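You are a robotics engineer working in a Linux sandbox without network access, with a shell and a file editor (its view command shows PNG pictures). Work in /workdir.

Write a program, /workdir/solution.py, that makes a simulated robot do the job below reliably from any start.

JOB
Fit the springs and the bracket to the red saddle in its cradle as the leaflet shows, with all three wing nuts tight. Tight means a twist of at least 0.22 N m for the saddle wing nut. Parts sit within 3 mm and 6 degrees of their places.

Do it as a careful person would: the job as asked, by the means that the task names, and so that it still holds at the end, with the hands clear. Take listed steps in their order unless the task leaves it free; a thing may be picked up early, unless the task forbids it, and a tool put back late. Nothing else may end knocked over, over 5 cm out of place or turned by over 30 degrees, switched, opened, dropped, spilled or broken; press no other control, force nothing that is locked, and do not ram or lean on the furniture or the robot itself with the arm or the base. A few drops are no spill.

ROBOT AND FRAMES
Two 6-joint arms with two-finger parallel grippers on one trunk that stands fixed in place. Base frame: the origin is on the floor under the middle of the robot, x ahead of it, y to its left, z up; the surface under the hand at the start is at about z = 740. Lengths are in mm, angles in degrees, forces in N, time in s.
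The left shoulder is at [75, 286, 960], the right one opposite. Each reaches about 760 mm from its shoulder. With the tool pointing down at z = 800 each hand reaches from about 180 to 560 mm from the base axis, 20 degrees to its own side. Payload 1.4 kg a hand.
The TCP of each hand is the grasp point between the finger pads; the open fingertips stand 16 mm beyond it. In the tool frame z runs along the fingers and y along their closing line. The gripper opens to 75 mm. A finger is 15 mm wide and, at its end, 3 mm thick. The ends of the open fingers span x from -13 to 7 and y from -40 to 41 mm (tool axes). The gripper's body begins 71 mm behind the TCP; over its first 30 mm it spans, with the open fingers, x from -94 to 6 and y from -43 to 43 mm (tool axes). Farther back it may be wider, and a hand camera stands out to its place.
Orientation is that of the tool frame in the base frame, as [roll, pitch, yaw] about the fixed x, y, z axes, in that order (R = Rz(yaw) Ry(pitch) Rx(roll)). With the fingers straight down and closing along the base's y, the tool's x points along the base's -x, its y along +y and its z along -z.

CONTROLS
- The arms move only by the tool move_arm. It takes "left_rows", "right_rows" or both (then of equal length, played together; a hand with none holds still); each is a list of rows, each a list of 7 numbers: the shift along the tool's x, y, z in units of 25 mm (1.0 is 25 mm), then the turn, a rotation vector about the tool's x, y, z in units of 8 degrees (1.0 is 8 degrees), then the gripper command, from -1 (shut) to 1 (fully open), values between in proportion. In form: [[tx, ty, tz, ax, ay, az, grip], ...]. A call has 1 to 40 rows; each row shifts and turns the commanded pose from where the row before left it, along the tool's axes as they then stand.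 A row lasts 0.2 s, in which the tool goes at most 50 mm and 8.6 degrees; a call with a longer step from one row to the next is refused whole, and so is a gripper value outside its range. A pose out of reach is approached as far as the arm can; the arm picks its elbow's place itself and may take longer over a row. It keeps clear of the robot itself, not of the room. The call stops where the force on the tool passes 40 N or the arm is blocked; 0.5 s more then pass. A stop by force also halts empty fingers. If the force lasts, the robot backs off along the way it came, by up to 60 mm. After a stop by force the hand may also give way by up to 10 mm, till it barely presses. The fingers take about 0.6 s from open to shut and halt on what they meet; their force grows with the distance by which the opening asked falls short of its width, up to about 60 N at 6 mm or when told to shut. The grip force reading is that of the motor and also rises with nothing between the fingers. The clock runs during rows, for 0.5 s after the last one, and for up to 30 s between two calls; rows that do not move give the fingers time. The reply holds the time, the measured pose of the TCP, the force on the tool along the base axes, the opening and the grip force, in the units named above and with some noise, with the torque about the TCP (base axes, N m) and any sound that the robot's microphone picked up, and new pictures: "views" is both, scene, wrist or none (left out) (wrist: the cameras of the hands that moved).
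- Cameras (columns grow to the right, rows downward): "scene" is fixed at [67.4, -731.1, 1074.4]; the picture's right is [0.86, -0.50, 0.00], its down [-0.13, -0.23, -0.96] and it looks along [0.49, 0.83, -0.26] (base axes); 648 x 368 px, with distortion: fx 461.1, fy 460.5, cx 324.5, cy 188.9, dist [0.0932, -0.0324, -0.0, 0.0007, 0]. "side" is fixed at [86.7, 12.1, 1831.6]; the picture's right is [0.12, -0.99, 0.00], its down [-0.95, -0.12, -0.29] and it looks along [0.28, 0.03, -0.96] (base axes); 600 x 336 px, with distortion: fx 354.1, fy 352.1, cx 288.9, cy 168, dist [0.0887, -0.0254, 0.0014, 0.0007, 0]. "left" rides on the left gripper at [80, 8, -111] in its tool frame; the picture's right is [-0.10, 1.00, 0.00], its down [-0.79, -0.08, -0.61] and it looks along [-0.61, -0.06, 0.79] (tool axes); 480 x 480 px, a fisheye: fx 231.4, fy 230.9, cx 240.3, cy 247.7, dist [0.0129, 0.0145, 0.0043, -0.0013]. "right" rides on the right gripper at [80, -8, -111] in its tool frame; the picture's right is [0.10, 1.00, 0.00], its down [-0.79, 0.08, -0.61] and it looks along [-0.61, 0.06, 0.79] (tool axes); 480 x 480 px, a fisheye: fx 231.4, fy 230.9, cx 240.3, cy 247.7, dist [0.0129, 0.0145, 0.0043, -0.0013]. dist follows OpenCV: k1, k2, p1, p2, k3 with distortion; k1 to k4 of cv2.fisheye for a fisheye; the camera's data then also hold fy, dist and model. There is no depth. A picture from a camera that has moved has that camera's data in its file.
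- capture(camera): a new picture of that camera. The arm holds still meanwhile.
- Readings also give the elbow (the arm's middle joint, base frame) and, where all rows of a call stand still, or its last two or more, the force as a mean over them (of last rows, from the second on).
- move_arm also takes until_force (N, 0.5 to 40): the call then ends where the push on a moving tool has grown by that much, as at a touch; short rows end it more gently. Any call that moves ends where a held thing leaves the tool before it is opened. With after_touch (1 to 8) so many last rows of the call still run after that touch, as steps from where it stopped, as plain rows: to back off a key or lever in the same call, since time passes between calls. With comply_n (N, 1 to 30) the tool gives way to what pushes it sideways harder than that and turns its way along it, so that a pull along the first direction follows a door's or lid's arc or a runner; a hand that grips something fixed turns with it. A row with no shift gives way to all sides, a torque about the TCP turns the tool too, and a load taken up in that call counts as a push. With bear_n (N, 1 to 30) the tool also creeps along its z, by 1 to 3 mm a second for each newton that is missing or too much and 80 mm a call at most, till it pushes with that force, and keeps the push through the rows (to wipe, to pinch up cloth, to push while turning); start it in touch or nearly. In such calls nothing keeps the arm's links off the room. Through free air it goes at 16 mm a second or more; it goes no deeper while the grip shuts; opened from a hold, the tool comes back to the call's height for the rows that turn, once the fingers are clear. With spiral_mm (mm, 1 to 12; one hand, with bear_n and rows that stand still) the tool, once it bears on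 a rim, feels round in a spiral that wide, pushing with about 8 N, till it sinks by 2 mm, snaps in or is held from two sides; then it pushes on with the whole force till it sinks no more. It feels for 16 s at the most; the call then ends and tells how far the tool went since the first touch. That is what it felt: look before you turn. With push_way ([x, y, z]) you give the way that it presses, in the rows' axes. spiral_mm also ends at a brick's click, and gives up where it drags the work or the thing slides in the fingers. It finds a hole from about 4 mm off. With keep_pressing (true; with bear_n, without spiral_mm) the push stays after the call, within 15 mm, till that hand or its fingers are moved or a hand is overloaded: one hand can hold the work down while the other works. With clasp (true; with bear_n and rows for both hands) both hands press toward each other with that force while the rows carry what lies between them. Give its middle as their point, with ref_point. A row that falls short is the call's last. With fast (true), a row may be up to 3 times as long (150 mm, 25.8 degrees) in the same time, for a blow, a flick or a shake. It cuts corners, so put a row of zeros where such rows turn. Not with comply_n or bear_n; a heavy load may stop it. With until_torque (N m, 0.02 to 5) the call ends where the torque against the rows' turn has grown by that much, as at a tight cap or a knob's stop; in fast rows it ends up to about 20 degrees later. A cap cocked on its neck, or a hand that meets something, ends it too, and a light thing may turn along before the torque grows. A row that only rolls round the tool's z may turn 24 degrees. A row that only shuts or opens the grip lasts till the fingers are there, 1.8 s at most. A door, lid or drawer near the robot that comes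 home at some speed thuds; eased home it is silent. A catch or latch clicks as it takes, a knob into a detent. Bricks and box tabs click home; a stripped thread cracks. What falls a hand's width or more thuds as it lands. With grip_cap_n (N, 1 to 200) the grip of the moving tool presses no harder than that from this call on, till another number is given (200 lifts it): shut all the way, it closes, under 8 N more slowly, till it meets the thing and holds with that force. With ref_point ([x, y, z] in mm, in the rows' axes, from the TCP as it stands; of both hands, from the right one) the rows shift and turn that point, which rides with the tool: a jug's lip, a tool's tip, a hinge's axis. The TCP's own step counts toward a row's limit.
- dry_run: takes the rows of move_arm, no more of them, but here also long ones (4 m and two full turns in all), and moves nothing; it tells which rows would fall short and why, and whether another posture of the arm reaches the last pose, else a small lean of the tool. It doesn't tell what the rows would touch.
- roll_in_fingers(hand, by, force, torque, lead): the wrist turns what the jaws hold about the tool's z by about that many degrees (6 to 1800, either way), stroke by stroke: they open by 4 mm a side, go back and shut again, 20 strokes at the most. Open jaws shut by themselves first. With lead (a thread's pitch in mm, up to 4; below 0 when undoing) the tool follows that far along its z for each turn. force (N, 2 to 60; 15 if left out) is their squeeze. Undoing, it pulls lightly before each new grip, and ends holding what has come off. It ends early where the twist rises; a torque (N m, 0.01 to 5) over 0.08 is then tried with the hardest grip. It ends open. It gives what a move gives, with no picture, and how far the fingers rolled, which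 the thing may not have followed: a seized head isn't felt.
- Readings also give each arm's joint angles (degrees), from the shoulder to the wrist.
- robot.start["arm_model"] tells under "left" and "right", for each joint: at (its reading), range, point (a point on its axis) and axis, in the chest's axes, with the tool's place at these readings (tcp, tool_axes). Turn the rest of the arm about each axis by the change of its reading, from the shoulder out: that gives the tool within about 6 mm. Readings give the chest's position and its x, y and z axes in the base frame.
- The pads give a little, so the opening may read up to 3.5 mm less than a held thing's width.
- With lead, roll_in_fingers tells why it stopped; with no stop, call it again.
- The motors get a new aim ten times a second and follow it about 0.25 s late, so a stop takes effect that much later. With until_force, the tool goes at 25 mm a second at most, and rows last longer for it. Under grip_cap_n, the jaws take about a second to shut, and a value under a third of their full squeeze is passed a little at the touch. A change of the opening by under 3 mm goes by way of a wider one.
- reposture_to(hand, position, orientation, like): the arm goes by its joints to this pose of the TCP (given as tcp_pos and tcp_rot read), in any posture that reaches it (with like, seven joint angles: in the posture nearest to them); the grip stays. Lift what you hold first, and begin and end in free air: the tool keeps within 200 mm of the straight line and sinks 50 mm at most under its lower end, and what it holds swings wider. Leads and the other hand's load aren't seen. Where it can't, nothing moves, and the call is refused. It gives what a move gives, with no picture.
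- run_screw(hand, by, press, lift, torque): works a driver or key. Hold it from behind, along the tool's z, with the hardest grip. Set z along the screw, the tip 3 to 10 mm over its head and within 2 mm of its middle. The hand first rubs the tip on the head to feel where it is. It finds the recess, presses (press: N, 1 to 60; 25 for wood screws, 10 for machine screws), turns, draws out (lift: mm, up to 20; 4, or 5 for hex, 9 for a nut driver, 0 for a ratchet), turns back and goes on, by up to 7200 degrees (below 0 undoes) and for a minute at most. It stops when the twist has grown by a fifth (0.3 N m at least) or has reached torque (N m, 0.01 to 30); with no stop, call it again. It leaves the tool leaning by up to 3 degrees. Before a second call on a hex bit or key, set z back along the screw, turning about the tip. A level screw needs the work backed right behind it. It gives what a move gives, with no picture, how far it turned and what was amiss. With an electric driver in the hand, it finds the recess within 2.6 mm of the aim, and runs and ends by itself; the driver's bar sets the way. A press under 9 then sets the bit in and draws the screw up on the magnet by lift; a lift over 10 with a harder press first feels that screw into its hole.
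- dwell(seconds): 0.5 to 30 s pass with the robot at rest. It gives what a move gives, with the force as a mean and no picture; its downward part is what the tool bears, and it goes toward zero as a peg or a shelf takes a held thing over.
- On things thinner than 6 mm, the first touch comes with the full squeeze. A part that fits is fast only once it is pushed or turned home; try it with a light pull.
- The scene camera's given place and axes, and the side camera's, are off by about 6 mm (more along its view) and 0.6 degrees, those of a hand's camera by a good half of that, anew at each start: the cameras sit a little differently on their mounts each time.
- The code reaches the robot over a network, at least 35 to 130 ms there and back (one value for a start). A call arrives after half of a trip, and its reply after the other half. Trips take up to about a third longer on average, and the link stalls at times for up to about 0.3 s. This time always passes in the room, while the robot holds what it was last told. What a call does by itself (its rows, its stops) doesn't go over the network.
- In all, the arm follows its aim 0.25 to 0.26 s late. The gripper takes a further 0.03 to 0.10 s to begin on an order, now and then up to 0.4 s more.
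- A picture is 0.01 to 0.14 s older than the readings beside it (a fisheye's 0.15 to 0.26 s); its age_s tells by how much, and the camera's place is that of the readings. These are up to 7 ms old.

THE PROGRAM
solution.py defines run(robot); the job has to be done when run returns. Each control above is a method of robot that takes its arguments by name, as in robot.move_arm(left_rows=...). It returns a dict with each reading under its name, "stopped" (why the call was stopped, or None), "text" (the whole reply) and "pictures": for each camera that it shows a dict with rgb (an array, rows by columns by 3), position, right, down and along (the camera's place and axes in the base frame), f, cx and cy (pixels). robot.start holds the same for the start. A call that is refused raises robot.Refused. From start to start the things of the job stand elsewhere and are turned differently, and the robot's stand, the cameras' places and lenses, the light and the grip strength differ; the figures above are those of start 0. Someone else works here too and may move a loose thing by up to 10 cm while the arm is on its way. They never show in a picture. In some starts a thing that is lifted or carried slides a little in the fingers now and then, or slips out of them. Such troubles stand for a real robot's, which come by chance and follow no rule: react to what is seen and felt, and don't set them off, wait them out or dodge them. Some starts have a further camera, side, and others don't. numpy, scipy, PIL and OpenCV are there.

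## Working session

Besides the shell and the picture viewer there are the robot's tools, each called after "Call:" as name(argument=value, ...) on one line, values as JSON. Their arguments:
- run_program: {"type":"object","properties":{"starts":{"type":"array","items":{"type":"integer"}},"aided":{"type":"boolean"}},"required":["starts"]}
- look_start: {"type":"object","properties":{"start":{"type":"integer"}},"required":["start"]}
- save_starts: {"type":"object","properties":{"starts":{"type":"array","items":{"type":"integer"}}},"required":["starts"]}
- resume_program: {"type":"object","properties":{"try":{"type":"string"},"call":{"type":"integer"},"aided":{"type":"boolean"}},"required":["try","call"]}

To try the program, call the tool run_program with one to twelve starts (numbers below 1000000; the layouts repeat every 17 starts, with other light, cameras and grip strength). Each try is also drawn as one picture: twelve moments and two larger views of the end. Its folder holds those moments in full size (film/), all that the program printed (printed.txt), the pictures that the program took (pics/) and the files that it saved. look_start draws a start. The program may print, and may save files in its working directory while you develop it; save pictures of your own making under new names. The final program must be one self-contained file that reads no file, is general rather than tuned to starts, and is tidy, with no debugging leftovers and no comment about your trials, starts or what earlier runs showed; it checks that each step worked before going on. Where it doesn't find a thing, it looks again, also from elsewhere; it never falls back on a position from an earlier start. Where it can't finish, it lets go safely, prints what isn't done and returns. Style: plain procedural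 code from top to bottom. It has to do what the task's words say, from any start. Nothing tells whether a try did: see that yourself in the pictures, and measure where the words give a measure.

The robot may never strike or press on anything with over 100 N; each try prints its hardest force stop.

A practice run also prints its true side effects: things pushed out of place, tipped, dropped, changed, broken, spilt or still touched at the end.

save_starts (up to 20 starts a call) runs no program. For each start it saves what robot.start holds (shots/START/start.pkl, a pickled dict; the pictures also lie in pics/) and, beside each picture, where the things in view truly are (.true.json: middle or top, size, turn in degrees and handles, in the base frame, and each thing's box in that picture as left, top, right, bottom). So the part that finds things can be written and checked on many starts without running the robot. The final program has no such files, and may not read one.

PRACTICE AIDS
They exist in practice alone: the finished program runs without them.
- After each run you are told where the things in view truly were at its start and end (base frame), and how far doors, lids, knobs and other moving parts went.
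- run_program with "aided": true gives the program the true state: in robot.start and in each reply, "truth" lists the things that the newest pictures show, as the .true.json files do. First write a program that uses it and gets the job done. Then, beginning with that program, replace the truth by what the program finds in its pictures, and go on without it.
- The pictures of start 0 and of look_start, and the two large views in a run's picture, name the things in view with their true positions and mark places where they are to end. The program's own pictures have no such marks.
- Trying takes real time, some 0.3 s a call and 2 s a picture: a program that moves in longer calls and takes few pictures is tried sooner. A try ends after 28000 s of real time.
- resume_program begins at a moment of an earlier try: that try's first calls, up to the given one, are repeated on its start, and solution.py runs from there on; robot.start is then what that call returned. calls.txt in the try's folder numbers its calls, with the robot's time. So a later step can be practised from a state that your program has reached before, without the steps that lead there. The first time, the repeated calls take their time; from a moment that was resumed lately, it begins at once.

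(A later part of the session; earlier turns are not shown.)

```bash
cd /workdir; cat src/10_geometry.py src/20_camera.py
```

```text
from functools import cache, partial

import cv2
import numpy as np
from scipy.spatial.transform import Rotation

HANDS = ("left", "right")
UP = np.array([0.0, 0.0, 1.0])


# ---------------------------------------------------------------- geometry
# A pose is a pair (position, rotation matrix). Lengths are in mm, angles in degrees.

def unit(v):
    return v / (np.linalg.norm(v, axis=-1, keepdims=True) + 1e-12)


def rot(vector):
    return cv2.Rodrigues(np.radians(np.array(vector, float)))[0]


def rotvec(matrix):
    return Rotation.from_matrix(matrix).as_rotvec(degrees=True)


def angle(a, b):
    return np.degrees(np.arccos(np.clip(unit(a) @ unit(b), -1, 1)))


def swing(a, b):
    """The shortest rotation that takes direction a to direction b."""
    return rot(unit(np.cross(a, b) + [1e-9, 0, 0]) * angle(a, b))


def compose(a, b):
    return a[0] + a[1] @ b[0], a[1] @ b[1]


def invert(pose):
    return -pose[1].T @ pose[0], pose[1].T


def apply(pose, points):
    return np.asarray(points) @ pose[1].T + pose[0]


def local(pose, points):
    return (np.asarray(points) - pose[0]) @ pose[1]


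def shifted(pose, by):
    return pose[0] + by, pose[1]


def turned(pose, vector, about):
    turn = rot(vector)
    return about + turn @ (pose[0] - about), turn @ pose[1]


def pointing(yaw, tilt, roll=0):
    """Tool axes: fingers down, leaning by tilt toward the heading yaw, then rolled."""
    return rot([0, 0, yaw]) @ rot([0, 180 - tilt, 0]) @ rot([0, 0, roll])


# ---------------------------------------------------------------- kinematics
# Joints: base turn, shoulder, elbow, wrist pitch, wrist side, roll.

BASE = {"left": np.array([60.0, 300.0, 960.0]), "right": np.array([60.0, -300.0, 960.0])}
SHOULDER, UPPER_ARM, FOREARM, ELBOW_BEND, WRIST = 20.0, 264.0, 252.24, 13.761, 74.0
TOOL = np.array([44.0, 0.0, 166.3])
JOINT_LOW = np.array([-140.0, -85.0, 19.0, -87.0, -86.0, -117.0])
JOINT_HIGH = np.array([140.0, 116.0, 172.0, 87.0, 86.0, 117.0])
LINK_WEIGHT = np.array([12.8, 8.8, 4.5, 3.4, 6.9])


def chain(hand, q):
    """The tool's pose, and a point on and the direction of each joint's axis."""
    plane = rot([0, 0, q[0]])
    pitch = np.radians([q[1], q[1] + q[2] - ELBOW_BEND, q[1] + q[2] + q[3]])
    links = np.outer(np.sin(pitch), plane[:, 0]) + np.outer(np.cos(pitch), UP)
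    points = np.cumsum([BASE[hand], SHOULDER * plane[:, 0], UPPER_ARM * links[0],
                        FOREARM * links[1], WRIST * links[2], np.zeros(3)], axis=0)
    wrist = plane @ rot([0, q[1] + q[2] + q[3], 0])
    tool = wrist @ rot([q[4], 0, 0]) @ rot([0, 0, q[5]])
    axes = np.array([UP, plane[:, 1], plane[:, 1], plane[:, 1], wrist[:, 0], tool[:, 2]])
    return (points[5] + tool @ TOOL, tool), points, axes


def forward(hand, q):
    return chain(hand, q)[0]


def inverse(hand, pose):
    """Joint angles for one pose or a stack of them; out of reach, the elbow leaves its range."""
    position, tool = pose
    w = position - tool @ TOOL - BASE[hand]
    turn = np.arctan2(w[..., 1], w[..., 0])
    cos, sin = np.cos(turn)[..., None], np.sin(turn)[..., None]
    out = cos * tool[..., 0, :] + sin * tool[..., 1, :]
    side = cos * tool[..., 1, :] - sin * tool[..., 0, :]
    pitch = np.arctan2(out[..., 2], tool[..., 2, 2]) % (2 * np.pi)
    u = np.hypot(w[..., 0], w[..., 1]) - SHOULDER - WRIST * np.sin(pitch)
    v = w[..., 2] - WRIST * np.cos(pitch)
    stretch = (u * u + v * v - UPPER_ARM ** 2 - FOREARM ** 2) / (2 * UPPER_ARM * FOREARM)
    bend = np.arccos(np.clip(stretch, -1, 1))
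    shoulder = np.arctan2(u, v) - np.arctan2(FOREARM * np.sin(bend), UPPER_ARM + FOREARM * np.cos(bend))
    elbow = bend + np.radians(ELBOW_BEND)
    return np.degrees(np.stack([turn, shoulder, elbow - np.maximum(stretch - 1, 0), pitch - shoulder - elbow,
                                -np.arcsin(np.clip(side[..., 2], -1, 1)),
                                np.arctan2(side[..., 0], side[..., 1])], axis=-1))


def gravity_torque(hand, q):
    """The torque (N m) that the arm's weight puts on each joint."""
    (_, tool), points, axes = chain(hand, q)
    centres = np.vstack([(points[1:5] + points[2:6]) / 2, points[5] + tool @ [5, 0, 70]])
    borne = np.triu(np.ones((6, 5)), -1) * LINK_WEIGHT
    lever = borne @ centres - borne.sum(1)[:, None] * points
    return (lever[:, 0] * axes[:, 1] - lever[:, 1] * axes[:, 0]) / 1000


# ---------------------------------------------------------------- true hand and camera poses
# The readings come from the motors. Each arm's errors are one vector: six joint offsets, six
# flexes (degrees per N m), six backlashes, the camera's shift and turn on its mount, and the
# shift of the whole arm.

MOUNT = {"left": (np.array([80.3, 8.0, -111.0]), rot([-28.44, -31.36, 91.78])),
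         "right": (np.array([80.3, -8.0, -111.0]), rot([-30.56, -27.70, 81.11]))}
USUAL_ERROR = np.r_[np.zeros(6), 0, 0.055, 0.045, 0.4, 1.3, 0, 0.14, 0.02, 0, 0, 0.08, 0.06, np.zeros(9)]
ERROR_SPREAD = np.r_[0.5, 0.5, 0.5, 4, 4, 4, 1e-3, 0.015, 0.015, 0.06, 0.25, 1e-3,
                     0.03, 0.01, 1e-3, 1e-3, 0.02, 0.02, 4, 2, 4, 0.3, 0.3, 0.3, 50, 50, 50]
MIDDLE_POSTURE = np.array([0.0, 25, 85, 70, 0, 0])
TIP = 16.0
FULL_OPENING = 75.0
# Cuts through a finger, as (z, x of its front, x of its back, thickness).
FINGER_SECTIONS = [(TIP, 5.6, -6.5, 3.0), (-4, 6.0, -23, 6.4), (-42, 7.0, -55, 19.0), (-60, 8.0, -70, 21.5)]

arms = {hand: {"error": USUAL_ERROR.copy(), "opening": FULL_OPENING, "held": None} for hand in HANDS}


def true_tool(hand, q, slack, error):
    """slack tells, from -1 to 1, where in its backlash each motor stands."""
    bent = q + error[:6] + error[6:12] * gravity_torque(hand, q) - error[12:18] * slack
    return shifted(forward(hand, bent), error[24:])


def true_mount(hand, error):
    return MOUNT[hand][0] + error[18:21], rot(error[21:24]) @ MOUNT[hand][1]


def project(picture, points, camera=None):
    x = local(camera or picture["camera"], points)
    r = np.hypot(x[..., 0], x[..., 1]) + 1e-9
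    theta = np.arctan2(r, x[..., 2])
    scale = theta * np.polyval(picture["lens"], theta * theta) / r
    return picture["middle"] + picture["focus"] * scale[..., None] * x[..., :2]


def lens_rays(picture, pixels):
    """Directions, in the camera's own axes, in which these pixels look."""
    xy = (pixels - picture["middle"]) / picture["focus"]
    bent = np.linalg.norm(xy, axis=-1, keepdims=True) + 1e-9
    theta = bent
    for _ in range(6):
        theta = bent / np.polyval(picture["lens"], theta * theta)
    return np.concatenate([np.sin(theta) * xy / bent, np.cos(theta)], axis=-1)


def on_level(picture, pixels, z):
    eye, axes = picture["camera"]
    rays = lens_rays(picture, np.asarray(pixels, float)) @ axes.T
    return eye + rays * (z - eye[2]) / np.minimum(rays[..., 2:], -1e-3)


def sample(image, pixels, method=cv2.INTER_LINEAR):
    pixels = np.asarray(pixels, np.float32)
    if pixels.ndim == 2:
        return np.concatenate([cv2.remap(image, pixels[None, first:first + 30000], None, method)[0]
                               for first in range(0, len(pixels), 30000)])
    return cv2.remap(image, pixels, None, method)


def colours(picture, pixels, method=cv2.INTER_LINEAR):
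    return sample(picture["smooth"], pixels, method) / np.float32(255 * 128)


def open_view(picture):
    """Mask of the pixels that show the room and not the gripper or the lens's rim."""
    mask = np.zeros(picture["rgb"].shape[:2], np.uint8)
    cv2.circle(mask, tuple(int(v) for v in picture["middle"]), int(1.1 * picture["focus"][0]), 1, -1)
    mount = true_mount(picture["hand"], arms[picture["hand"]]["error"])
    pieces = [[(x, y, -58) for x in (8, -90) for y in np.linspace(-60, 60, 9)]
              + [(8, -60, -100), (8, 60, -100), (-10, -45, -190), (-10, 45, -190)]]
    for side in (-1, 1):
        for pair in zip(FINGER_SECTIONS, FINGER_SECTIONS[1:]):
            pieces.append([(x, side * (picture["width"] / 2 + y), z)
                           for z, front, back, thick in pair for x in (front, back) for y in (0, thick)])
    for corners in pieces:
        hull = cv2.convexHull(np.int32(16 * project(picture, np.array(corners), mount)))
        cv2.fillConvexPoly(mask, hull, 0, shift=4)
    return cv2.erode(mask, np.ones((3, 3)), borderValue=0)


def locate_picture(picture):
    hand = picture["hand"]
    error = arms[hand]["error"]
    picture["tool"] = true_tool(hand, picture["q"], picture["slack"], error)
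    picture["camera"] = compose(picture["tool"], true_mount(hand, error))
    picture["open"] = open_view(picture)


def make_picture(hand, shot, q, slack, width):
    picture = {"hand": hand, "q": q, "slack": slack, "width": width, "rgb": shot["rgb"],
               "smooth": cv2.GaussianBlur(np.uint16(shot["rgb"]) * 128, (0, 0), 0.6),
               "middle": np.array([shot["cx"], shot["cy"]]), "focus": np.array([shot["f"], shot["fy"]]),
               "lens": np.r_[np.asarray(shot["dist"])[::-1], 1.0]}
    locate_picture(picture)
    return picture


# ---------------------------------------------------------------- fitting outlines to pictures
# An outline is a list of (points, tangents, outward directions, channel). The channel tells that
# the thing is "dark" or "red" against its surroundings; with "colour" any change counts as an edge.

def polyline(corners, spacing):
    """Evenly spread points along a line through the corners, and their tangents."""
    corners = np.array(corners, float)
    points, tangents = [], []
    for a, b in zip(corners, corners[1:]):
        n = max(1, int(round(np.linalg.norm(b - a) / spacing)))
        points.append(a + (np.arange(n)[:, None] + 0.5) / n * (b - a))
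        tangents.append(np.tile(unit(b - a), (n, 1)))
    return np.vstack(points), np.vstack(tangents)


def find_edges(picture, points, tangents, outward, channel, reach):
    """For each point: how far off its edge lies (px), how strong it is, and that distance's gradient."""
    steps = np.vstack([np.zeros(3), 0.05 * np.eye(3)])
    pixels = project(picture, points[:, None] + steps)
    slope = (pixels[:, 1:] - pixels[:, :1]) / 0.05
    along = np.einsum("ni,nij->nj", tangents, slope)
    normal = unit(along[:, ::-1] * [1, -1])
    normal *= np.where(np.einsum("ni,nij,nj->n", outward, slope, normal) < 0, -1, 1)[:, None]
    offsets = np.arange(-reach - 1, reach + 1.01, 0.5)
    line = pixels[:, :1] + offsets[:, None] * normal[:, None]
    profile = colours(picture, line, cv2.INTER_CUBIC)
    if channel != "colour":
        profile = profile @ [1.5, -2.5, 0.8] if channel == "red" else -np.log(profile[..., :2].mean(2) + 0.3)
    drop = profile[:, :-2] - profile[:, 2:]
    if channel == "colour":
        drop = np.linalg.norm(drop, axis=2) / (profile.mean((1, 2))[:, None] + 0.3)
    visible = sample(picture["open"], line, cv2.INTER_NEAREST)
    before, peak, after = drop[:, :-2], drop[:, 1:-1], drop[:, 2:]
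    merit = np.where((peak >= before) & (peak > after), np.maximum(peak, 0), 0) * visible[:, :-4] * visible[:, 4:]
    best = (np.arange(len(points)), (np.sqrt(merit) * np.exp(-0.5 * (offsets[2:-2] / reach) ** 2)).argmax(1))
    fine = 0.25 * (before[best] - after[best]) / np.minimum(before[best] - 2 * peak[best] + after[best], -1e-6)
    strength = np.where(visible[:, len(offsets) // 2] > 0, merit[best], np.nan)
    return offsets[2:-2][best[1]] + np.clip(fine, -0.25, 0.25), strength, np.einsum("nij,nj->ni", slope, normal)


def fit_pose(outline, pose, pictures, spread, reaches, prior=None, axes=np.eye(3)):
    """Move a thing till its outline lies on the pictures' edges.

    outline(eye) gives the outline in the thing's frame. spread tells how far the thing may shift
    and turn from the prior pose, along the given axes. Returns the pose and the share of the
    visible outline that lies on an edge."""
    prior = prior or pose
    hold = np.kron(np.eye(2), axes.T) / np.array(spread, float)[:, None]
    support = 0.0
    for reach in reaches:
        rows, misses = [hold], [hold @ np.r_[prior[0] - pose[0], rotvec(prior[1] @ pose[1].T)]]
        found = total = 0
        for picture in pictures:
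            for points, tangents, outward, channel in outline(local(pose, picture["camera"][0])):
                if len(points) == 0:
                    continue
                arm = points @ pose[1].T
                miss, strength, slope = find_edges(picture, pose[0] + arm, tangents @ pose[1].T,
                                                   outward @ pose[1].T, channel, reach)
                trust = np.clip(np.nan_to_num(strength) / 0.12 - 0.15, 0, 1)
                scale = 0.2 * reach
                weight = trust / np.sqrt(1 + (miss / (1.5 * scale)) ** 2) / (2 * scale)
                rows.append(weight[:, None] * np.c_[slope, np.radians(np.cross(arm, slope))])
                misses.append(weight * miss)
                found += (np.sqrt(trust) * np.exp(-miss ** 2)).sum()
                total += np.isfinite(strength).sum()
        step = np.linalg.lstsq(np.vstack(rows), np.concatenate(misses), rcond=None)[0]
        pose = pose[0] + step[:3], rot(step[3:]) @ pose[1]
        support = found / max(total, 20)
    return pose, support


# ---------------------------------------------------------------- self-calibration

def finger_outline(width):
    outline = []
    for side in (-1, 1):
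        corners = np.array([(-35, 0.95, -18), (-15.8, 0.65, 4.5), (-6.3, 0.15, TIP), (5.5, 0.15, TIP),
                            (5.5, 2.83, TIP), (5.65, 6.25, -4)])
        corners[:, 1] = side * (corners[:, 1] + width / 2)
        points, tangents = polyline(corners, 2.0)
        outward = side * np.cross(tangents, [-0.6, 0, 0.8])
        outline.append((points, tangents, outward, "dark"))
    return outline


def fingertips_seen(pictures):
    """Where the middle between the open fingertips lies in the frame of their hand's camera."""
    bare = dict(pictures[0], camera=MOUNT[pictures[0]["hand"]], open=np.ones_like(pictures[0]["open"]),
                smooth=np.sort([picture["smooth"] for picture in pictures], axis=0)[int(0.7 * len(pictures))])
    outline = finger_outline(FULL_OPENING)
    pose, _ = fit_pose(lambda eye: outline, (np.zeros(3), np.eye(3)), [bare],
                       [5, 3, 5, 0.3, 0.3, 0.3], [24, 18, 14, 10, 6, 4, 2, 1.5])
    return local(bare["camera"], apply(pose, [0, 0, TIP]))


def level_grid(low, high, z, step=1.0):
    x, y = np.meshgrid(np.arange(low[0], high[0], step), np.arange(low[1], high[1], step), indexing="ij")
    return np.stack([x, y, np.full_like(x, z)], axis=-1)


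def bench_features(picture):
    """SIFT features of the picture laid flat on the bench: their rays, looks and rough places."""
    eye = picture["camera"][0]
    grid = level_grid(eye[:2] - [150, 350], eye[:2] + [400, 350], BOARD_TOP)
    pixels = project(picture, grid)
    flat = np.uint8(sample(picture["rgb"], pixels, cv2.INTER_CUBIC) @ np.float32([0, 0.4, 0.6]))
    mask = sample(cv2.erode(picture["open"], np.ones((19, 19))), pixels, cv2.INTER_NEAREST)
    sift = cv2.SIFT_create(1500, contrastThreshold=0.015)
    spots = {spot.pt: cv2.KeyPoint(*spot.pt, spot.size, 0, 0, spot.octave)
             for spot in sift.detect(flat, mask) if spot.size < 14}
    spots, looks = sift.compute(flat, list(spots.values()))
    if len(spots) < 10:
        return None
    places = grid[0, 0] + np.array([(spot.pt[1], spot.pt[0], 0) for spot in spots])
    return unit(local(picture["camera"], places)), np.sqrt(looks / looks.sum(1, keepdims=True)), np.float32(places)


def match_features(pictures):
    """Pairs of picture numbers, and the two rays that see the same spot in them."""
    features = [(i, f) for i, f in enumerate(map(bench_features, pictures)) if f]
    pairs, rays = [], []
    for n, (i, a) in enumerate(features):
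        for j, b in features[:n]:
            apart = np.maximum(np.abs(a[2][:, :1] - b[2][:, 0]), np.abs(a[2][:, 1:2] - b[2][:, 1])) > 80
            unlike = 1 - a[1] @ b[1].T + apart
            best = unlike.argmin(1)
            first, second = np.partition(unlike, 1, axis=1)[:, :2].T
            good = (unlike.min(0)[best] == first) & (first < 0.09) & (first < 0.56 * second)
            pairs += [(i, j)] * int(good.sum())
            rays.append(np.stack([a[0][good], b[0][best[good]]], axis=1))
    return np.array(pairs), np.vstack(rays)


def calibrate(pictures, matches, scales, surface=None):
    """Find both arms' errors, so that the fingertips are where they are seen and rays to the same
    spot meet; with surface, which gives the bench's height at any place, they meet on the bench.
    Returns the pictures that agree with the others."""
    tips = {hand: fingertips_seen([p for p in pictures if p["hand"] == hand]) for hand in HANDS}
    pairs, rays = matches

    def sight_lines(errors):
        cameras = [compose(true_tool(p["hand"], p["q"], p["slack"], errors[p["hand"]]),
                           true_mount(p["hand"], errors[p["hand"]])) for p in pictures]
        return (np.array([camera[0] for camera in cameras])[pairs],
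                (np.array([camera[1] for camera in cameras])[pairs] @ rays[..., None])[..., 0])

    def landings(eyes, seen, z):
        return eyes + seen * (z - eyes[..., 2:]) / seen[..., 2:]

    def misfits(x):
        errors = dict(zip(HANDS, x.reshape(2, -1)))
        eyes, seen = sight_lines(errors)
        baseline = unit(eyes[:, :1] - eyes[:, 1:])
        normals = np.cross(baseline, seen)
        gaps = (normals[:, 0] * seen[:, 1]).sum(1) / np.sqrt((normals ** 2).sum((1, 2))) * pictures[0]["focus"][0]
        parallax = (np.diff(landings(eyes, seen, levels), axis=1) * baseline).sum((1, 2)) * seen[:, :, 2].prod(1)
        fingers = [local(true_mount(hand, errors[hand]), [0, 0, TIP]) - tips[hand] for hand in HANDS]
        drift = [true_tool(hand, MIDDLE_POSTURE, 0, errors[hand])[0] - forward(hand, MIDDLE_POSTURE)[0]
                 for hand in HANDS]
        return np.r_[gaps, parallax[flat], np.ravel(fingers) / 0.1, np.ravel(drift) / 5,
                     ((x.reshape(2, -1) - USUAL_ERROR) / ERROR_SPREAD).ravel()]

    x = np.concatenate([arms[hand]["error"] for hand in HANDS])
    levels, flat = 0.0, np.zeros(len(pairs), bool)
    if surface:
        eyes, seen = sight_lines(dict(zip(HANDS, x.reshape(2, -1))))
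        levels = surface(landings(eyes, seen, BOARD_TOP).mean(1))[:, None, None]
        apart = np.linalg.norm(np.diff(landings(eyes, seen, levels), axis=1), axis=(1, 2))
        flat = (levels.ravel() < BOARD_TOP + 7) & (apart < 1 + 0.05 * np.linalg.norm(eyes[:, 0] - eyes[:, 1], axis=1))
    count = len(pairs) + flat.sum()
    free = np.flatnonzero(np.tile(ERROR_SPREAD, 2) > 2e-3)
    for scale in scales:
        now = misfits(x)
        slopes = np.array([(misfits(x + 0.01 * np.eye(len(x))[k]) - now) / 0.01 for k in free]).T
        weight, step = np.ones(len(now)), np.zeros(len(free))
        for _ in range(5):
            gaps = (now + slopes @ step)[:count]
            weight[:count] = 1 / (1 + (gaps / scale) ** 2) / (1 + scale) ** 2
            step = np.linalg.solve((slopes.T * weight) @ slopes, -slopes.T @ (now * weight))
        x[free] += step
    for hand, error in zip(HANDS, x.reshape(2, -1)):
        arms[hand]["error"] = error
    for picture in pictures:
        locate_picture(picture)
    gaps = np.abs(gaps[:len(pairs)])
    return [p for i, p in enumerate(pictures) if np.median(np.r_[gaps[(pairs == i).any(1)], 0]) < 1.5]
```

```bash
cd /workdir; cat src/30_bench.py src/40_parts.py
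```

```text
# ---------------------------------------------------------------- the saddle and the bench round it
# The saddle's frame lies on the floor under its middle, with the nose toward -y.

TABLE_TOP, BOARD_TOP, CRADLE_TOP, PAN_TOP, RIM_TOP, STUD_TOP = 740.0, 749.0, 752.0, 758.0, 769.0, 822.0
TABLE_FRONT, TABLE_BACK = -191.0, 318.0
SADDLE_CIRCLES = [(60.7, 94.3), (-116.7, 39.8)]
STUDS = np.array([[58.0, 61.5], [-58.0, 61.5], [0.0, -123.5]])
PEGS = [(0, -162)] + [(side * x, y) for x, y in ((45, -130), (103, 59), (43, 152)) for side in (-1, 1)]
# Blocks as (x from, x to, y from, y to, top): the cradle, the parts board and its three ridges.
BLOCKS = [(-111, 111, -178, 178, CRADLE_TOP), (-147, 171, -405, -214, BOARD_TOP)] + [
    (-64, -34, y - 4, y + 4, 757.0) for y in (-373.5, -309.5, -245.5)]
# Room left to the neighbouring jobs, and the leaflets, which lean back from LEAFLET_FOOT.
NEIGHBOURS = [(-15, 130, -770, -620, 900), (-80, 100, -900, -790, 800), (-152, -38, 438, 750, 805),
              (0, 170, 458, 545, 950), (-35, 450, 600, 750, 1020)]
LEAFLETS, LEAFLET_FOOT = [(-212, 212), (-900, -474)], 125.0
MAP_LOW, MAP_HIGH = np.array([-350.0, -900.0]), np.array([450.0, 750.0])

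bench = {}


def saddle_rim(count=90):
    """Points round the saddle's rim, and their outward directions."""
    (rear, big), (nose, small) = SADDLE_CIRCLES
    lean = np.arcsin((big - small) / (rear - nose))
    back, front = np.linspace(-lean, np.pi + lean, count // 2), np.linspace(np.pi + lean, 2 * np.pi - lean, count // 6)
    share = np.linspace(0, 1, count // 6 + 2)[1:-1]
    turn = np.r_[back, 0 * share + back[-1], front, 0 * share + front[-1]]
    blend = np.r_[0 * back, share, 0 * front + 1, 1 - share]
    outward = np.c_[np.cos(turn), np.sin(turn), 0 * turn]
    centres = np.c_[0 * blend, rear + blend * (nose - rear), 0 * blend + RIM_TOP]
    return centres + outward * (big + blend * (small - big))[:, None], outward


def saddle_outline(eye):
    points, outward = saddle_rim()
    far = (unit(points - eye) * outward).sum(1) > -0.05
    return [(points[far], np.cross(UP, outward[far]), outward[far], "red")]


def map_bench():
    """Height maps of the fixed things, 1 mm a cell, in the saddle's frame: as they are, and a little shrunk."""
    x, y, heights = np.moveaxis(np.float32(level_grid(MAP_LOW, MAP_HIGH, TABLE_TOP)), 2, 0)
    heights = np.ascontiguousarray(heights)
    heights[(x < TABLE_FRONT) | (x > TABLE_BACK)] = 0
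    for x0, x1, y0, y1, top in BLOCKS + NEIGHBOURS:
        heights[(x >= x0) & (x <= x1) & (y >= y0) & (y <= y1)] = top
    for y0, y1 in LEAFLETS:
        sheet = (x >= LEAFLET_FOOT) & (y >= y0) & (y <= y1)
        heights[sheet] = np.minimum(TABLE_TOP + 33 + 1.6 * (x[sheet] - LEAFLET_FOOT), 1020)
    rim = np.int32(saddle_rim()[0][:, :2] - MAP_LOW + 0.5)[:, ::-1]
    cv2.fillConvexPoly(heights, rim, PAN_TOP)
    cv2.polylines(heights, [rim], True, RIM_TOP, 4)
    for x, y in np.int32(np.array(PEGS) - MAP_LOW):
        cv2.circle(heights, (y, x), 7, RIM_TOP + 1, -1)
    bench.update(heights=heights, ground=cv2.erode(np.maximum(heights, TABLE_TOP), np.ones((5, 5))))


def height_at(points, heights=None):
    cells = np.clip(local(bench["frame"], points)[..., :2], MAP_LOW, MAP_HIGH - 1) - MAP_LOW + 0.5
    return (bench["heights"] if heights is None else heights)[cells[..., 0].astype(int), cells[..., 1].astype(int)]


def place_shape(polygon, votes, grid, least):
    """The pose on the floor at which the votes are highest within the polygon and lowest round it."""
    step, pose = grid[1, 0, 0] - grid[0, 0, 0], None
    for yaw in range(0, 360, 4):
        shape = np.zeros((81, 81), np.float32)
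        cv2.fillPoly(shape, [np.int32((polygon @ rot(yaw * UP)[:2, :2].T)[:, ::-1] / step + 40.5)], 1)
        border = cv2.dilate(shape, np.ones((11, 11))) - shape
        score = cv2.filter2D(np.float32(votes), -1, (shape / shape.sum() - border / border.sum()) / 2)
        if score.max() > least:
            least, pose = score.max(), (grid.reshape(-1, 3)[score.argmax()] * [1, 1, 0], rot(yaw * UP))
    return pose


def find_saddle(pictures):
    """The saddle's rough pose: where its shape best covers the red in the pictures, or None."""
    grid = level_grid([0, -700], [900, 800], RIM_TOP - 8, 5.0)
    votes, seen = 0.0, 0.2
    for picture in pictures:
        pixels = project(picture, grid)
        red, green, blue = np.moveaxis(colours(picture, pixels) + 0.02, 2, 0)
        weight = sample(picture["open"], pixels, cv2.INTER_NEAREST) * unit(grid - picture["camera"][0])[..., 2] ** 2
        votes = votes + 10 * weight * np.where((red > 1.4 * green) & (red * blue > 1.35 * green ** 2), 1, -1)
        seen = seen + 10 * weight
    return place_shape(saddle_rim()[0][:, :2], votes / seen, grid, 0.4)


# ---------------------------------------------------------------- the parts' shapes
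# A part's frame lies in the middle of its underside, as fitted. Its round body is a list of tubes:
# (inner radius, outer radius below, outer radius above, z from, z to).

TUBES = {"pad": [(4.4, 16, 16, 0, 7), (4.4, 9.5, 9.5, 7, 10.5), (4.4, 9.5, 7.3, 10.5, 13)],
         "spring": [(10.5, 14, 14, 0, 40)],
         "spacer": [(10.3, 13, 13, 0, 43)],
         "cup": [(4.4, 7.3, 9.5, 0, 2.5), (4.4, 9.5, 9.5, 2.5, 7), (4.4, 15.5, 15.5, 7, 10)],
         "bracket": [(9, 11.2, 11.2, 4, 74)],
         "washer": [(4.5, 11, 11, 0, 2)],
         "nut": [(3.9, 8.5, 7.15, 0, 11)],
         "block": [(3, 17, 17, 0, 72)],
         "stud": [(0, 4, 4, -20, -1), (0, 4, 3, -1, 0)]}
WING = np.array([(7.5, 3.3), (15, 6.5), (19.5, 10), (20.5, 21), (18.5, 23), (14, 23), (11.5, 20.5), (7, 11)])
WING_THICKNESS, PLATE_THICKNESS = 3.8, 4.0
POST = np.array([0.0, -8.5])
PLATE = np.array([(15, -130), (15, 55), (74, 55), (74, 85), (-74, 85), (-74, 55), (-15, 55), (-15, -130)], float)

TWO_WAY = ("spring", "spacer", "washer")

parts = []


def within(polygon, u, v):
    inside = np.zeros(np.shape(u), bool)
    for (u0, v0), (u1, v1) in zip(polygon, np.roll(polygon, 1, axis=0)):
        if v0 != v1:
            inside ^= ((v0 > v) != (v1 > v)) & (u < u0 + (v - v0) * (u1 - u0) / (v1 - v0))
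    return inside


def solid(kind, points):
    x, y, z = np.moveaxis(points, -1, 0)
    r = np.hypot(x, y)
    inside = np.zeros(r.shape, bool)
    for hole, below, above, z0, z1 in TUBES[kind]:
        inside |= (z >= z0) & (z <= z1) & (r >= hole) & (r <= below + (z - z0) / (z1 - z0) * (above - below))
    if kind == "nut":
        inside |= (np.abs(y) < WING_THICKNESS / 2) & within(WING, np.abs(x), z)
    if kind == "bracket":
        inside |= (z >= 0) & (z <= PLATE_THICKNESS) & within(PLATE, x, y)
    return inside


def circle(count):
    turn = np.arange(count) * 2 * np.pi / count
    return np.c_[np.cos(turn), np.sin(turn), 0 * turn]


@cache
def skin(kind, spacing):
    """Points all over a part's surface."""
    points = []
    for hole, below, above, z0, z1 in TUBES[kind]:
        corners = [(hole, z0), (below, z0), (above, z1), (hole, z1)]
        for r, z in np.vstack([corners, polyline(corners + corners[:1], spacing)[0]]):
            points.append(r * circle(int(6.3 * r / spacing) + 4) + z * UP)
    if kind in ("nut", "bracket"):
        polygon = WING if kind == "nut" else PLATE
        flat = level_grid(polygon.min(0), polygon.max(0), 0, spacing).reshape(-1, 3)[:, :2]
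        flat = np.vstack([flat[within(polygon, *flat.T)], polygon, polyline([*polygon, polygon[0]], spacing)[0]])
        if kind == "nut":
            points += [np.insert(flat * [side, 1], 1, y * WING_THICKNESS / 2, axis=1)
                       for side in (-1, 1) for y in np.linspace(-1, 1, int(WING_THICKNESS / spacing) + 2)]
        else:
            points += [np.insert(flat, 2, z, axis=1) for z in (0, PLATE_THICKNESS)]
    return np.vstack(points)


def height_of(kind):
    return WING[:, 1].max() if kind == "nut" else TUBES[kind][-1][4]


def middle(part):
    return apply(part["pose"], UP * height_of(part["kind"]) / 2)


def part_outline(kind, eye):
    """The edges of a part that show from eye: a dark part's contour, and a metal part's rims too."""
    channel = {"pad": "dark", "bracket": "dark"}.get(kind, "colour")
    edges = []
    for hole, below, above, z0, z1 in TUBES[kind]:
        for r, z, face in ((below, z0, -1), (above, z1, 1)):
            ring = circle(int(2 * r) + 8)
            sight = unit(eye - r * ring - z * UP)
            end_shows = face * sight[:, 2] > 0
            side_shows = (sight * (ring + UP * (below - above) / (z1 - z0))).sum(1) > 0
            rim = end_shows & (channel == "colour") & (kind != "stud")
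            keep = rim | ((end_shows != side_shows) & (channel == "dark" or z1 - z0 > 3 or kind == "stud"))
            edges.append(np.c_[r * ring + z * UP, np.cross(UP, ring), ring + 0.3 * face * UP, rim][keep])
            ring = circle(int(2 * hole) + 8)
            if rim.all() and face * sight[0, 2] > 0.3:
                edges.append(np.c_[hole * ring + z * UP, np.cross(UP, ring), 0.3 * face * UP - ring, ring[:, 2] + 1])
        for side in (-1, 1) if z1 - z0 > 3 and np.hypot(*eye[:2]) > 0.25 * abs(eye[2]) else ():
            out = rot(UP * side * np.degrees(np.arccos(min(1, below / np.hypot(*eye[:2]))))) @ unit(eye * [1, 1, 0])
            points, tangents = polyline([below * out + z0 * UP, above * out + z1 * UP], 2.5)
            edges.append(np.c_[points, tangents, 0 * points + out, 0 * points[:, 0]])
    if kind == "nut":
        for side in (-1, 1):
            points, tangents = polyline(np.insert(WING * [side, 1], 1, 0, axis=1), 2.5)
            out = side * np.cross([0, 1, 0], tangents)
            face = -np.sign(((eye - points) * out).sum(1) * eye[1])[:, None] * np.array([0, 1, 0])
            edges.append(np.c_[points + face * WING_THICKNESS / 2, tangents, out + face, 0 * points[:, 0]])
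    if kind == "bracket":
        lines = [polyline(np.insert([*PLATE, PLATE[0]], 2, 0, axis=1), 5)]
        lines += [(5 * circle(12) + [*(hole - POST), 0], np.cross(circle(12), UP)) for hole in STUDS]
        for points, tangents in lines:
            out = np.cross(tangents, UP)
            face = -np.sign(((eye - points) * out).sum(1))[:, None] * UP
            edges.append(np.c_[points + (face + UP) * PLATE_THICKNESS / 2, tangents, out + face, 0 * points[:, 0]])
    points, tangents, outward, rim = np.split(np.vstack(edges), [3, 6, 9], axis=1)
    steps = np.r_[0.3, 0.7, np.arange(1.2, 110 if kind == "bracket" else 45, 1.2)]
    sight = unit(eye - points)[:, None] * steps[:, None]
    beside = (points + 0.5 * unit(outward))[:, None]
    keep = ~solid(kind, beside + sight).any(1) & ((rim[:, 0] > 0) | ~solid(kind, beside - sight).any(1))
    keep &= ~solid(kind, points + 0.2 * outward * [-1, -1, 1]) | (rim[:, 0] == 0)
    return [(points[keep], tangents[keep], outward[keep], channel)]


def map_obstacles(without=None):
    """Bring the height maps up to date: with every thing as it is, and with every thing widened."""
    heights = bench["heights"].copy()
    for x, y in np.int32(STUDS - MAP_LOW + 0.5):
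        cv2.circle(heights, (y, x), 4, STUD_TOP, -1)
    for part in parts:
        if part is not without:
            points = local(bench["frame"], apply(part["pose"], skin(part["kind"], 0.8)))
            cells = np.int32(np.clip(points[:, :2], MAP_LOW, MAP_HIGH - 1) - MAP_LOW + 0.5)
            np.maximum.at(heights, tuple(cells.T), points[:, 2])
    bench["near"] = cv2.dilate(heights, np.ones((5, 5)))
    bench["wide"] = cv2.dilate(heights, cv2.getStructuringElement(cv2.MORPH_ELLIPSE, (23, 23)))
```

```bash
cd /workdir; cat src/45_finding.py src/50_motion.py
```

```text
# ---------------------------------------------------------------- finding parts in pictures

# Each kind's map of evidence, and how much a wood-like look counts against it: steel mirrors the wood.
LOOKS = {"pad": (0, 0.4), "cup": (1, 0.3), "spring": (2, 0.8), "spacer": (2, 0.15), "washer": (2, 1.0),
         "nut": (2, 0.12), "block": (2, 0.15), "bracket": (3, 1.0), "any": (3, 1.0)}
PATCH_STEP = 1.5


def evidence(picture):
    """Maps that are positive where the picture shows something black, brass, steel or any of these,
    negative where it shows the wood or the saddle, and zero where the background is unknown."""
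    if "evidence" not in picture:
        size = picture["open"].shape
        pixels = np.stack(np.meshgrid(np.arange(1.5, size[1], 4), np.arange(1.5, size[0], 4)), axis=-1)
        ground = height_at(on_level(picture, pixels, TABLE_TOP + 5))
        tall = cv2.dilate(bench["heights"], np.ones((11, 11)))
        for z in np.arange(TABLE_TOP, picture["camera"][0][2], 25):
            ground[height_at(on_level(picture, pixels, z), tall) > max(z, RIM_TOP + 2)] = 0
        ground = cv2.resize(ground, size[::-1], interpolation=cv2.INTER_NEAREST)
        known = cv2.erode(picture["open"] * (ground > 0), np.ones((5, 5))) > 0
        light = cv2.dilate(ground, np.ones((15, 15))) > TABLE_TOP
        shades = np.log(picture["smooth"] / np.float32(255 * 128) + 0.04)
        warmth, green = shades @ np.float32([1, 0, -1]), shades @ np.float32([-0.7, 1, -0.3])
        maps = np.zeros((*size, 4), np.float32)
        for region in (known & light, known & ~light):
            wood = region & (ground < PAN_TOP) & (green > -0.15)
            if wood.sum() > 500:
                greener = green[region] - np.median(green[wood])
                odd = np.maximum(1 - warmth[region] / np.median(warmth[wood]), 0) / 0.25 + greener / 0.04 - 1.3
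                black = (np.median(shades[wood, 1]) - shades[region, 1] - 0.45) / 0.15
                brass = (greener - 0.075) / 0.025
                looks = np.c_[np.maximum(black, -0.3), brass, np.minimum(-brass, np.maximum(-black, 0.4)), odd]
                maps[region] = np.minimum(looks, odd[:, None])
        picture["evidence"] = np.int16(100 * np.clip(maps, -1, 1))
    return picture["evidence"]


def likeness(picture, kind, points):
    value = sample(evidence(picture), project(picture, points))[..., LOOKS[kind][0]] / np.float32(100)
    return np.maximum(value, LOOKS[kind][1] * value)


def silhouette(picture, part):
    mask = np.zeros_like(picture["open"])
    pixels = np.int32(np.clip(project(picture, apply(part["pose"], skin(part["kind"], 0.8))) + 0.5, 0, len(mask) - 1))
    mask[pixels[:, 1], pixels[:, 0]] = 1
    return cv2.morphologyEx(mask, cv2.MORPH_CLOSE, np.ones((3, 3)))


def explain(pictures, part):
    """Take a known part out of the pictures' evidence."""
    for picture in pictures:
        maps, covered = evidence(picture), cv2.dilate(silhouette(picture, part), np.ones((5, 5))) > 0
        maps[covered & (maps[..., 3] > 0)] = 0


def best_views(pictures, place, count=6):
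    """The nearest pictures that show the place, from as many sides as can be."""
    ring = place + 20 * circle(12)
    sights = np.array([place - picture["camera"][0] for picture in pictures])
    shown = np.array([(likeness(picture, "any", ring) != 0).mean() for picture in pictures])
    merit, chosen = (shown > 0.3) * shown / np.linalg.norm(sights, axis=1), []
    while len(chosen) < count and merit.max() > 0:
        chosen.append(merit.argmax())
        merit *= np.minimum(1, 0.6 + angle(sights, sights[chosen[-1]]) / 50)
        merit[chosen[-1]] = 0
    return [pictures[i] for i in chosen]


@cache
def attitudes(kind):
    """The orientations in which a loose part may lie, the upright ones first."""
    found = []
    for tilt in np.arange(0, {"block": 1, "pad": 181, "cup": 181, "nut": 181}.get(kind, 91), 22.5):
        for heading in np.linspace(0, 360, int(15.5 * np.sin(np.radians(tilt))) + 1, endpoint=False):
            found += [rot(heading * UP) @ rot([0, tilt, 0]) @ rot(spin * UP)
                      for spin in range(0, 180, 180 if kind != "nut" else 30 if tilt else 15)]
    return np.array(found)


@cache
def filling(kind):
    """Points all through a part, a little short of its surface."""
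    points = np.moveaxis(np.mgrid[-21:21.1:1.2, -21:21.1:1.2, 1:height_of(kind):1.3], 0, 3).reshape(-1, 3)
    return points[solid(kind, points[:, None] + 0.35 * np.vstack([np.eye(3), -np.eye(3)])).all(1)]


def resting_heights(bodies, spots):
    """How high the middle of each body lies when it is lowered onto the bench at each spot."""
    ground = height_at(spots.mean(0) + level_grid([-64, -64], [65, 65], 0), bench["ground"])
    if np.ptp(ground) == 0:
        return np.tile(ground.max() - bodies[..., 2].min(1), (len(spots), 1))
    cells = np.int32(np.round(bodies[..., :2])) @ [129, 1]
    return np.array([(ground.ravel()[cells + start] - bodies[..., 2]).max(1)
                     for start in np.int32(np.round(spots - spots.mean(0))[:, :2] + 64) @ [129, 1]])


def match_shape(kind, place, views, turns, reach):
    """For each spot within reach of the place and each orientation: where the part's middle would
    rest, and the area of its silhouette that looks like it."""
    centre = UP * height_of(kind) / 2
    flat = level_grid(place[:2] - reach, place[:2] + reach + 1, 0, 2.0).reshape(-1, 3)
    heights = resting_heights((skin(kind, 5) - centre) @ np.swapaxes(turns, 1, 2), flat)
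    spots = np.float32(flat[:, None] + (heights[..., None] if reach else place[2]) * UP)
    bodies = np.float32(filling(kind) - centre) @ np.float32(np.swapaxes(turns, 1, 2))
    half, origin = int(np.linalg.norm(bodies[0], axis=1).max() * 1.15 / PATCH_STEP) + 1, spots.mean((0, 1), float)
    gain = 0.0
    for view in views:
        sight = origin - view["camera"][0]
        axes = swing(UP, sight)

        def cells(offsets, limit):
            u, v, depth = np.moveaxis(offsets @ np.float32(axes / [PATCH_STEP, PATCH_STEP, np.linalg.norm(sight)]), 2, 0)
            row, column = (np.int32(np.clip(w / (1 + depth), -limit, limit) + (limit + 0.5)) for w in (u, v))
            return row * (2 * limit + 1) + column

        side = PATCH_STEP * (half + reach)
        patch = likeness(view, kind, origin + level_grid([-side] * 2, [side + 1] * 2, 0, PATCH_STEP) @ axes.T)
        shapes = np.zeros((len(turns), (2 * half + 1) ** 2), np.float32)
        np.put_along_axis(shapes, cells(bodies, half), 1, axis=1)
        windows = np.lib.stride_tricks.sliding_window_view(patch, (2 * half + 1,) * 2).reshape(-1, shapes.shape[1])
        gain = gain + np.take_along_axis(windows @ shapes.T, cells(spots - np.float32(origin), reach), axis=0)
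    return spots, gain * PATCH_STEP ** 2 / len(views)


def tilt_of(part):
    tilt = angle(part["pose"][1][:, 2], UP)
    return min(tilt, 180 - tilt) if part["kind"] in TWO_WAY else tilt


def toppled(kind, pose, floor):
    """The pose in which the part comes to rest on a level floor."""
    if angle(pose[1][:, 2], UP) < 30:
        return np.r_[pose[0][:2], floor], swing(pose[1][:, 2], UP) @ pose[1]
    centre, turn = UP * height_of(kind) / 2, pose[1]
    body = skin(kind, 3) - centre
    for step in np.repeat([4, 2, 1], [12, 3, 3]):
        turn = max([turn] + [rot(step * way) @ turn for way in circle(12)], key=lambda t: (body @ t[2]).min())
    return np.r_[apply(pose, centre)[:2], floor - (body @ turn[2]).min()] - turn @ centre, turn


def refine(kind, pose, views):
    """The part fitted to the edges in the pictures: at rest on the level, or leaning on a step."""
    body = apply(pose, skin(kind, 3))
    ground = height_at(body, bench["ground"])
    spread = [3, 3, 1, 8, 8, 10]
    if pose[1][2, 2] > 0.999 or np.ptp(ground[body[:, 2] < ground + 7]) < 1:
        pose, spread = toppled(kind, pose, ground[(body[:, 2] - ground).argmin()]), [3, 3, 1e-3, 1e-3, 1e-3, 10]
    pose, support = fit_pose(partial(part_outline, kind), pose, views, spread, [4, 3, 2, 1.5])
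    if kind in TWO_WAY and pose[1][2, 2] < 0:
        pose = compose(pose, (height_of(kind) * UP, rot([180, 0, 0])))
    return {"kind": kind, "pose": pose, "support": support}


def roughness(part, views):
    """How much the brightness varies along a tube: a spring's coils show, the spacer is smooth."""
    lines = apply(part["pose"], (9 * circle(16))[:, None] + np.arange(4, 37, 1.5)[:, None] * UP)
    shades = [np.log(colours(view, project(view, lines))[..., 2] + 0.1) for view in views]
    return np.median(np.abs(np.diff(shades, 2, axis=2)))


def identify(place, kinds, pictures):
    """The part, of one of these kinds, that the pictures show near the place, or None."""
    views, guesses, found = best_views(pictures, place), [], []
    for kind in kinds if len(views) > 1 else ():
        turns = attitudes(kind)
        spots, gain = match_shape(kind, place, views, turns, 14)
        upright = turns[:, 2, 2] > 0.999
        for spot, turn in {np.unravel_index(choice.argmax(), gain.shape) for choice in (gain, gain * upright)}:
            pose = spots[spot, turn] - turns[turn][:, 2] * height_of(kind) / 2, turns[turn]
            guesses.append((gain[spot, turn] * (1 + 0.2 * upright[turn]), kind, pose))
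    guesses.sort(key=lambda guess: -guess[0])
    for gain, kind, pose in guesses[:5]:
        if gain > max(50, 0.7 * guesses[0][0]):
            part = refine(kind, pose, views)
            gain = match_shape(kind, middle(part), views, part["pose"][1][None], 0)[1].item()
            part["merit"] = gain * (0.5 + part["support"]) * (1.2 if tilt_of(part) < 0.1 else 1)
            part["gain"], part["rough"] = gain, roughness(part, views); DBG.append((place, part))
            found.append(part)
    return max(found, key=lambda part: part["merit"], default=None)


def find_bracket(pictures):
    grid = level_grid(bench["frame"][0][:2] - 280, bench["frame"][0][:2] + [300, 600], TABLE_TOP + PLATE_THICKNESS, 4.0)
    votes, seen = 0.0, 0.05
    for picture in pictures:
        odd = likeness(picture, "bracket", grid)
        weight = (200 / np.linalg.norm(grid - picture["camera"][0], axis=2)) ** 4
        votes, seen = votes + weight * odd, seen + weight * (odd != 0)
    pose = place_shape(PLATE, votes / seen, grid, 0.55)
    return pose and refine("bracket", shifted(pose, TABLE_TOP * UP), best_views(pictures, pose[0] + TABLE_TOP * UP, 3))


def find_parts(pictures, kinds):
    """All the parts of these kinds that the pictures show and that are not known yet."""
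    for part in parts:
        explain(pictures, part)
    flat = apply(bench["frame"], level_grid([TABLE_FRONT, -620], [TABLE_BACK, 440], 0, 3.0))
    flat[..., 2] = height_at(flat)
    layers = np.array([flat + z * UP for z in (3, 12, 38)])
    untried, found = np.tile((flat[..., 2] > 0) & (flat[..., 2] <= PAN_TOP), (3, 1, 1)), []
    while untried.any():
        places, votes, seen = layers[untried], 0.0, 0.3
        for picture in pictures:
            odd = likeness(picture, "any", places)
            weight = 200 / np.linalg.norm(places - picture["camera"][0], axis=1)
            votes, seen = votes + weight ** 2 * odd, seen + weight ** 2 * (odd != 0)
        filled = np.zeros(untried.shape, np.float32)
        filled[untried] = np.maximum(votes / seen, 0) * (seen > 1)
        untried &= filled > 0
        mass = cv2.GaussianBlur(np.moveaxis(filled, 0, 2), (0, 0), 2.5)
        if mass.max() < 0.12:
            break
        row, column, layer = np.unravel_index(mass.argmax(), mass.shape)
        place = layers[layer, row, column]
        part = identify(place, kinds, pictures)
        DBG.append((place, mass.max()))
        untried &= np.linalg.norm(layers - place, axis=3) > 12
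        if part:
            found.append(part)
            explain(pictures, part)
    return found
DBG = []


# ---------------------------------------------------------------- moving an arm
# "aim" is the commanded posture. A moving joint trails it by FRICTION degrees; a joint that is
# held back pushes with STIFFNESS N m for each further degree.

FRICTION = np.array([0.28, 0.5, 0.4, 0.33, 0.33, 0.33])
STIFFNESS = np.radians([80.0, 80, 80, 10, 10, 10])
PARKED = {"left": np.array([35.0, -10, 95, 75, 0, 0]), "right": np.array([-35.0, -10, 95, 75, 0, 0])}


def take_readings(reply):
    for hand in HANDS:
        axes = Rotation.from_euler("xyz", reply[hand + "_tcp_rot"], degrees=True).as_matrix()
        arms[hand].update(q=inverse(hand, (np.array(reply[hand + "_tcp_pos"]), axes)),
                          width=reply[hand + "_gripper_width"], force=np.array(reply[hand + "_wrist_force"]),
                          torque=np.array(reply[hand + "_wrist_torque"]))


def joints(hand):
    arm = arms[hand]
    return arm["q"] - arm["error"][12:18] * np.tanh((arm["aim"] - arm["q"]) / 0.1)


def tool_pose(hand, q=None):
    return true_tool(hand, joints(hand) if q is None else q, 0, arms[hand]["error"])


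def posture(hand, pose):
    """The joint angles that truly put the tool at this pose."""
    error = arms[hand]["error"]
    q = inverse(hand, shifted(pose, -error[24:])) - error[:6]
    return q - error[6:12] * gravity_torque(hand, q - error[6:12] * gravity_torque(hand, q))


def joint_room(hand, poses):
    """How many degrees the joints are from their limits, for a pose or a stack of them."""
    error = arms[hand]["error"]
    q = inverse(hand, shifted(poses, -error[24:])) - error[:6]
    return np.minimum(q - JOINT_LOW, JOINT_HIGH - q).min(-1)


def play(robot, hand, path, opening=None, **options):
    """Command the postures of the path, one row each, with more rows where a step is too long."""
    arm = arms[hand]
    arm["opening"] = arm["opening"] if opening is None else opening
    grip = float(np.clip(2 * arm["opening"] / FULL_OPENING - 1, -1, 1))
    rows, aims, pose, todo = [], [arm["aim"]], forward(hand, arm["aim"]), list(path)
    while todo:
        following = forward(hand, todo[0])
        shift, turn = local(pose, following[0]), rotvec(pose[1].T @ following[1])
        pieces = int(max(np.linalg.norm(shift) / 49, np.linalg.norm(turn) / 8.5)) + 1
        if pieces > 1:
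            todo[:1] = np.linspace(aims[-1], todo[0], pieces + 1)[1:]
            continue
        rows.append([float(v) for v in (*shift / 25, *turn / 8, grip)])
        aims.append(todo.pop(0))
        pose = following
    for first in range(0, len(rows), 40):
        reply = robot.move_arm(**{hand + "_rows": rows[first:first + 40]}, **options)
        take_readings(reply)
        if reply["stopped"] or "out of reach" in reply["text"]:
            arm.update(aim=arm["q"], astray=True)
            return False
        arm["aim"] = aims[min(first + 40, len(rows))]
    return True


def set_fingers(robot, hand, opening, **options):
    play(robot, hand, [arms[hand]["aim"]] * 2, opening, **options)
    return arms[hand]["width"]


def leaning(hand, q, force):
    """How far the joints' aims have to lead for the tool to push with this force."""
    (tcp, _), points, axes = chain(hand, q)
    return (np.cross(tcp - points, force) * axes).sum(1) / 1000 / STIFFNESS


def follow(robot, hand, poses, press=0.0, opening=None, **options):
    """Take the tool through the poses, one row each, with each joint's aim leading by its friction."""
    trailing, path = joints(hand), []
    for pose in poses:
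        q = posture(hand, pose)
        trailing = np.clip(trailing, q - 0.3, q + 0.3)
        path.append(q + FRICTION * np.tanh((q - trailing) / 0.12) + leaning(hand, q, -press * UP))
    return play(robot, hand, np.clip(path, JOINT_LOW - 2, JOINT_HIGH + 2), opening, **options)


def glide(robot, hand, goal, speed=50.0, **options):
    """Move the tool along a straight line, slowing down toward its end."""
    start = tool_pose(hand)
    shift, turn = goal[0] - start[0], rotvec(goal[1] @ start[1].T)
    count = int(max(np.linalg.norm(shift), 2 * np.linalg.norm(turn)) / (0.13 * speed)) + 2
    shares = np.sin(np.linspace(0, np.pi / 2, count + 1)[1:])
    return follow(robot, hand, [(start[0] + t * shift, rot(t * turn) @ start[1]) for t in shares], **options)


def take_picture(robot, hand):
    arm = arms[hand]
    shot = robot.capture(camera=hand)["pictures"][hand]
    return make_picture(hand, shot, arm["q"], np.tanh((arm["aim"] - arm["q"]) / 0.1), arm["width"])


def tool_points(width):
    """Points on the ends of the fingers, and points on the rest of the hand and its camera."""
    heights, front, back, thick = np.array(FINGER_SECTIONS[::-1]).T

    def fingers(levels, spacing):
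        return [(x, side * (width / 2 + y), z) for z in levels for side in (-1, 1)
                for rear in [np.interp(z, heights, back)] for y in (0, np.interp(z, heights, thick))
                for x in np.linspace(rear, np.interp(z, heights, front), int((6 - rear) / spacing) + 2)]

    body = [(x, y, z) for x in np.linspace(-94, 8, 6) for y in np.linspace(-50, 50, 6) for z in (-68, -100)]
    camera = [(80 + 19 * np.sin(a), y, -111 + 19 * np.cos(a)) for a in np.arange(-1.2, 3, 0.6) for y in (-18, 0, 18)]
    bar = [(x, y, -125) for x in (20, 40, 60) for y in (-15, 15)]
    return np.array(fingers((TIP, 12, 7, 1, -6, -14), 5)), np.array(fingers((-28, -44, -60), 18) + body + camera + bar)


def clearance(poses, width, load=None):
    """For a stack of tool poses: the least height of the fingers' ends and the load over the things
    on the bench, and that of the rest of the hand."""
    ends, rest = tool_points(width)
    gaps = []
    for points, heights in ((ends if load is None else np.vstack([ends, load]), "near"), (rest, "wide")):
        places = poses[0][:, None] + points @ np.swapaxes(poses[1], 1, 2)
        gaps.append((places[..., 2] - height_at(places, bench[heights])).min(1))
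    return gaps


def stack(poses):
    return np.array([pose[0] for pose in poses]), np.array([pose[1] for pose in poses])


def raised(hand, q, by):
    """The posture with the hand lifted from the shoulder by about so much."""
    points = chain(hand, q)[1]
    lift = np.degrees(by / np.linalg.norm(points[3] - points[1]))
    return np.clip(q + lift * np.array([0, -1, 0, 0.8, 0, 0]), JOINT_LOW, JOINT_HIGH)


def route(hand, goal, width):
    """The corners of the lowest path to the posture that stays well clear of the things on the bench."""
    start, held = arms[hand]["aim"], arms[hand]["held"]
    ends, rest = tool_points(width)
    points = np.vstack([ends[::3], rest] + ([apply(held["grip"], skin(held["kind"], 8))] if held else []))

    def gaps(a, b):
        path = np.linspace(a, b, int(np.abs(b - a).max() / 1.5) + 2)
        places = np.array([apply(tool_pose(hand, q), points) for q in path])
        return (places[..., 2] - height_at(places, bench["wide"])).min(1)

    lifts = (0, 25, 50, 80, 120, 170)
    ways_out = [[raised(hand, q, by) for by in lifts] for q in (start, goal)]
    dips = [[min(gap.min() - min(gap[0] - 2, 12), 0) for gap in map(partial(gaps, ways[0]), ways)] for ways in ways_out]
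    best = None
    for first, second in sorted(np.ndindex(len(lifts), len(lifts)), key=sum):
        corners = [start, ways_out[0][first], ways_out[1][second], goal]
        margin = min(12 + np.abs(goal - start).max(), 32)
        spare = min(gaps(*corners[1:3]).min() - margin, 0) + dips[0][first] + dips[1][second]
        if best is None or spare > best[0] + 1:
            best = spare, corners
        if spare >= 0:
            break
    return best[1]


def paced(hand, corners):
    """Rows that speed up and slow down smoothly from each corner to the next."""
    path = []
    for a, b in zip(corners, corners[1:]):
        length = max(np.abs(b - a).max() / 5.5, np.linalg.norm(forward(hand, b)[0] - forward(hand, a)[0]) / 35)
        if length > 0.01:
            steps = np.minimum(np.hanning(int(length) + 4)[1:-1], 0.6)
            path += list(a + np.outer(np.cumsum(steps) / steps.sum(), b - a))
    return path + [corners[-1]] * 2


def travel(robot, hand, goal, opening=None):
    """Go to a posture through free air, after the other arm has made room."""
    other = HANDS[hand == "left"]
    if np.abs(arms[other]["aim"] - PARKED[other]).max() > 3:
        play(robot, other, paced(other, route(other, PARKED[other], arms[other]["width"])))
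    corners = route(hand, goal, max(arms[hand]["width"], opening or 0))
    return play(robot, hand, paced(hand, corners), opening)
```

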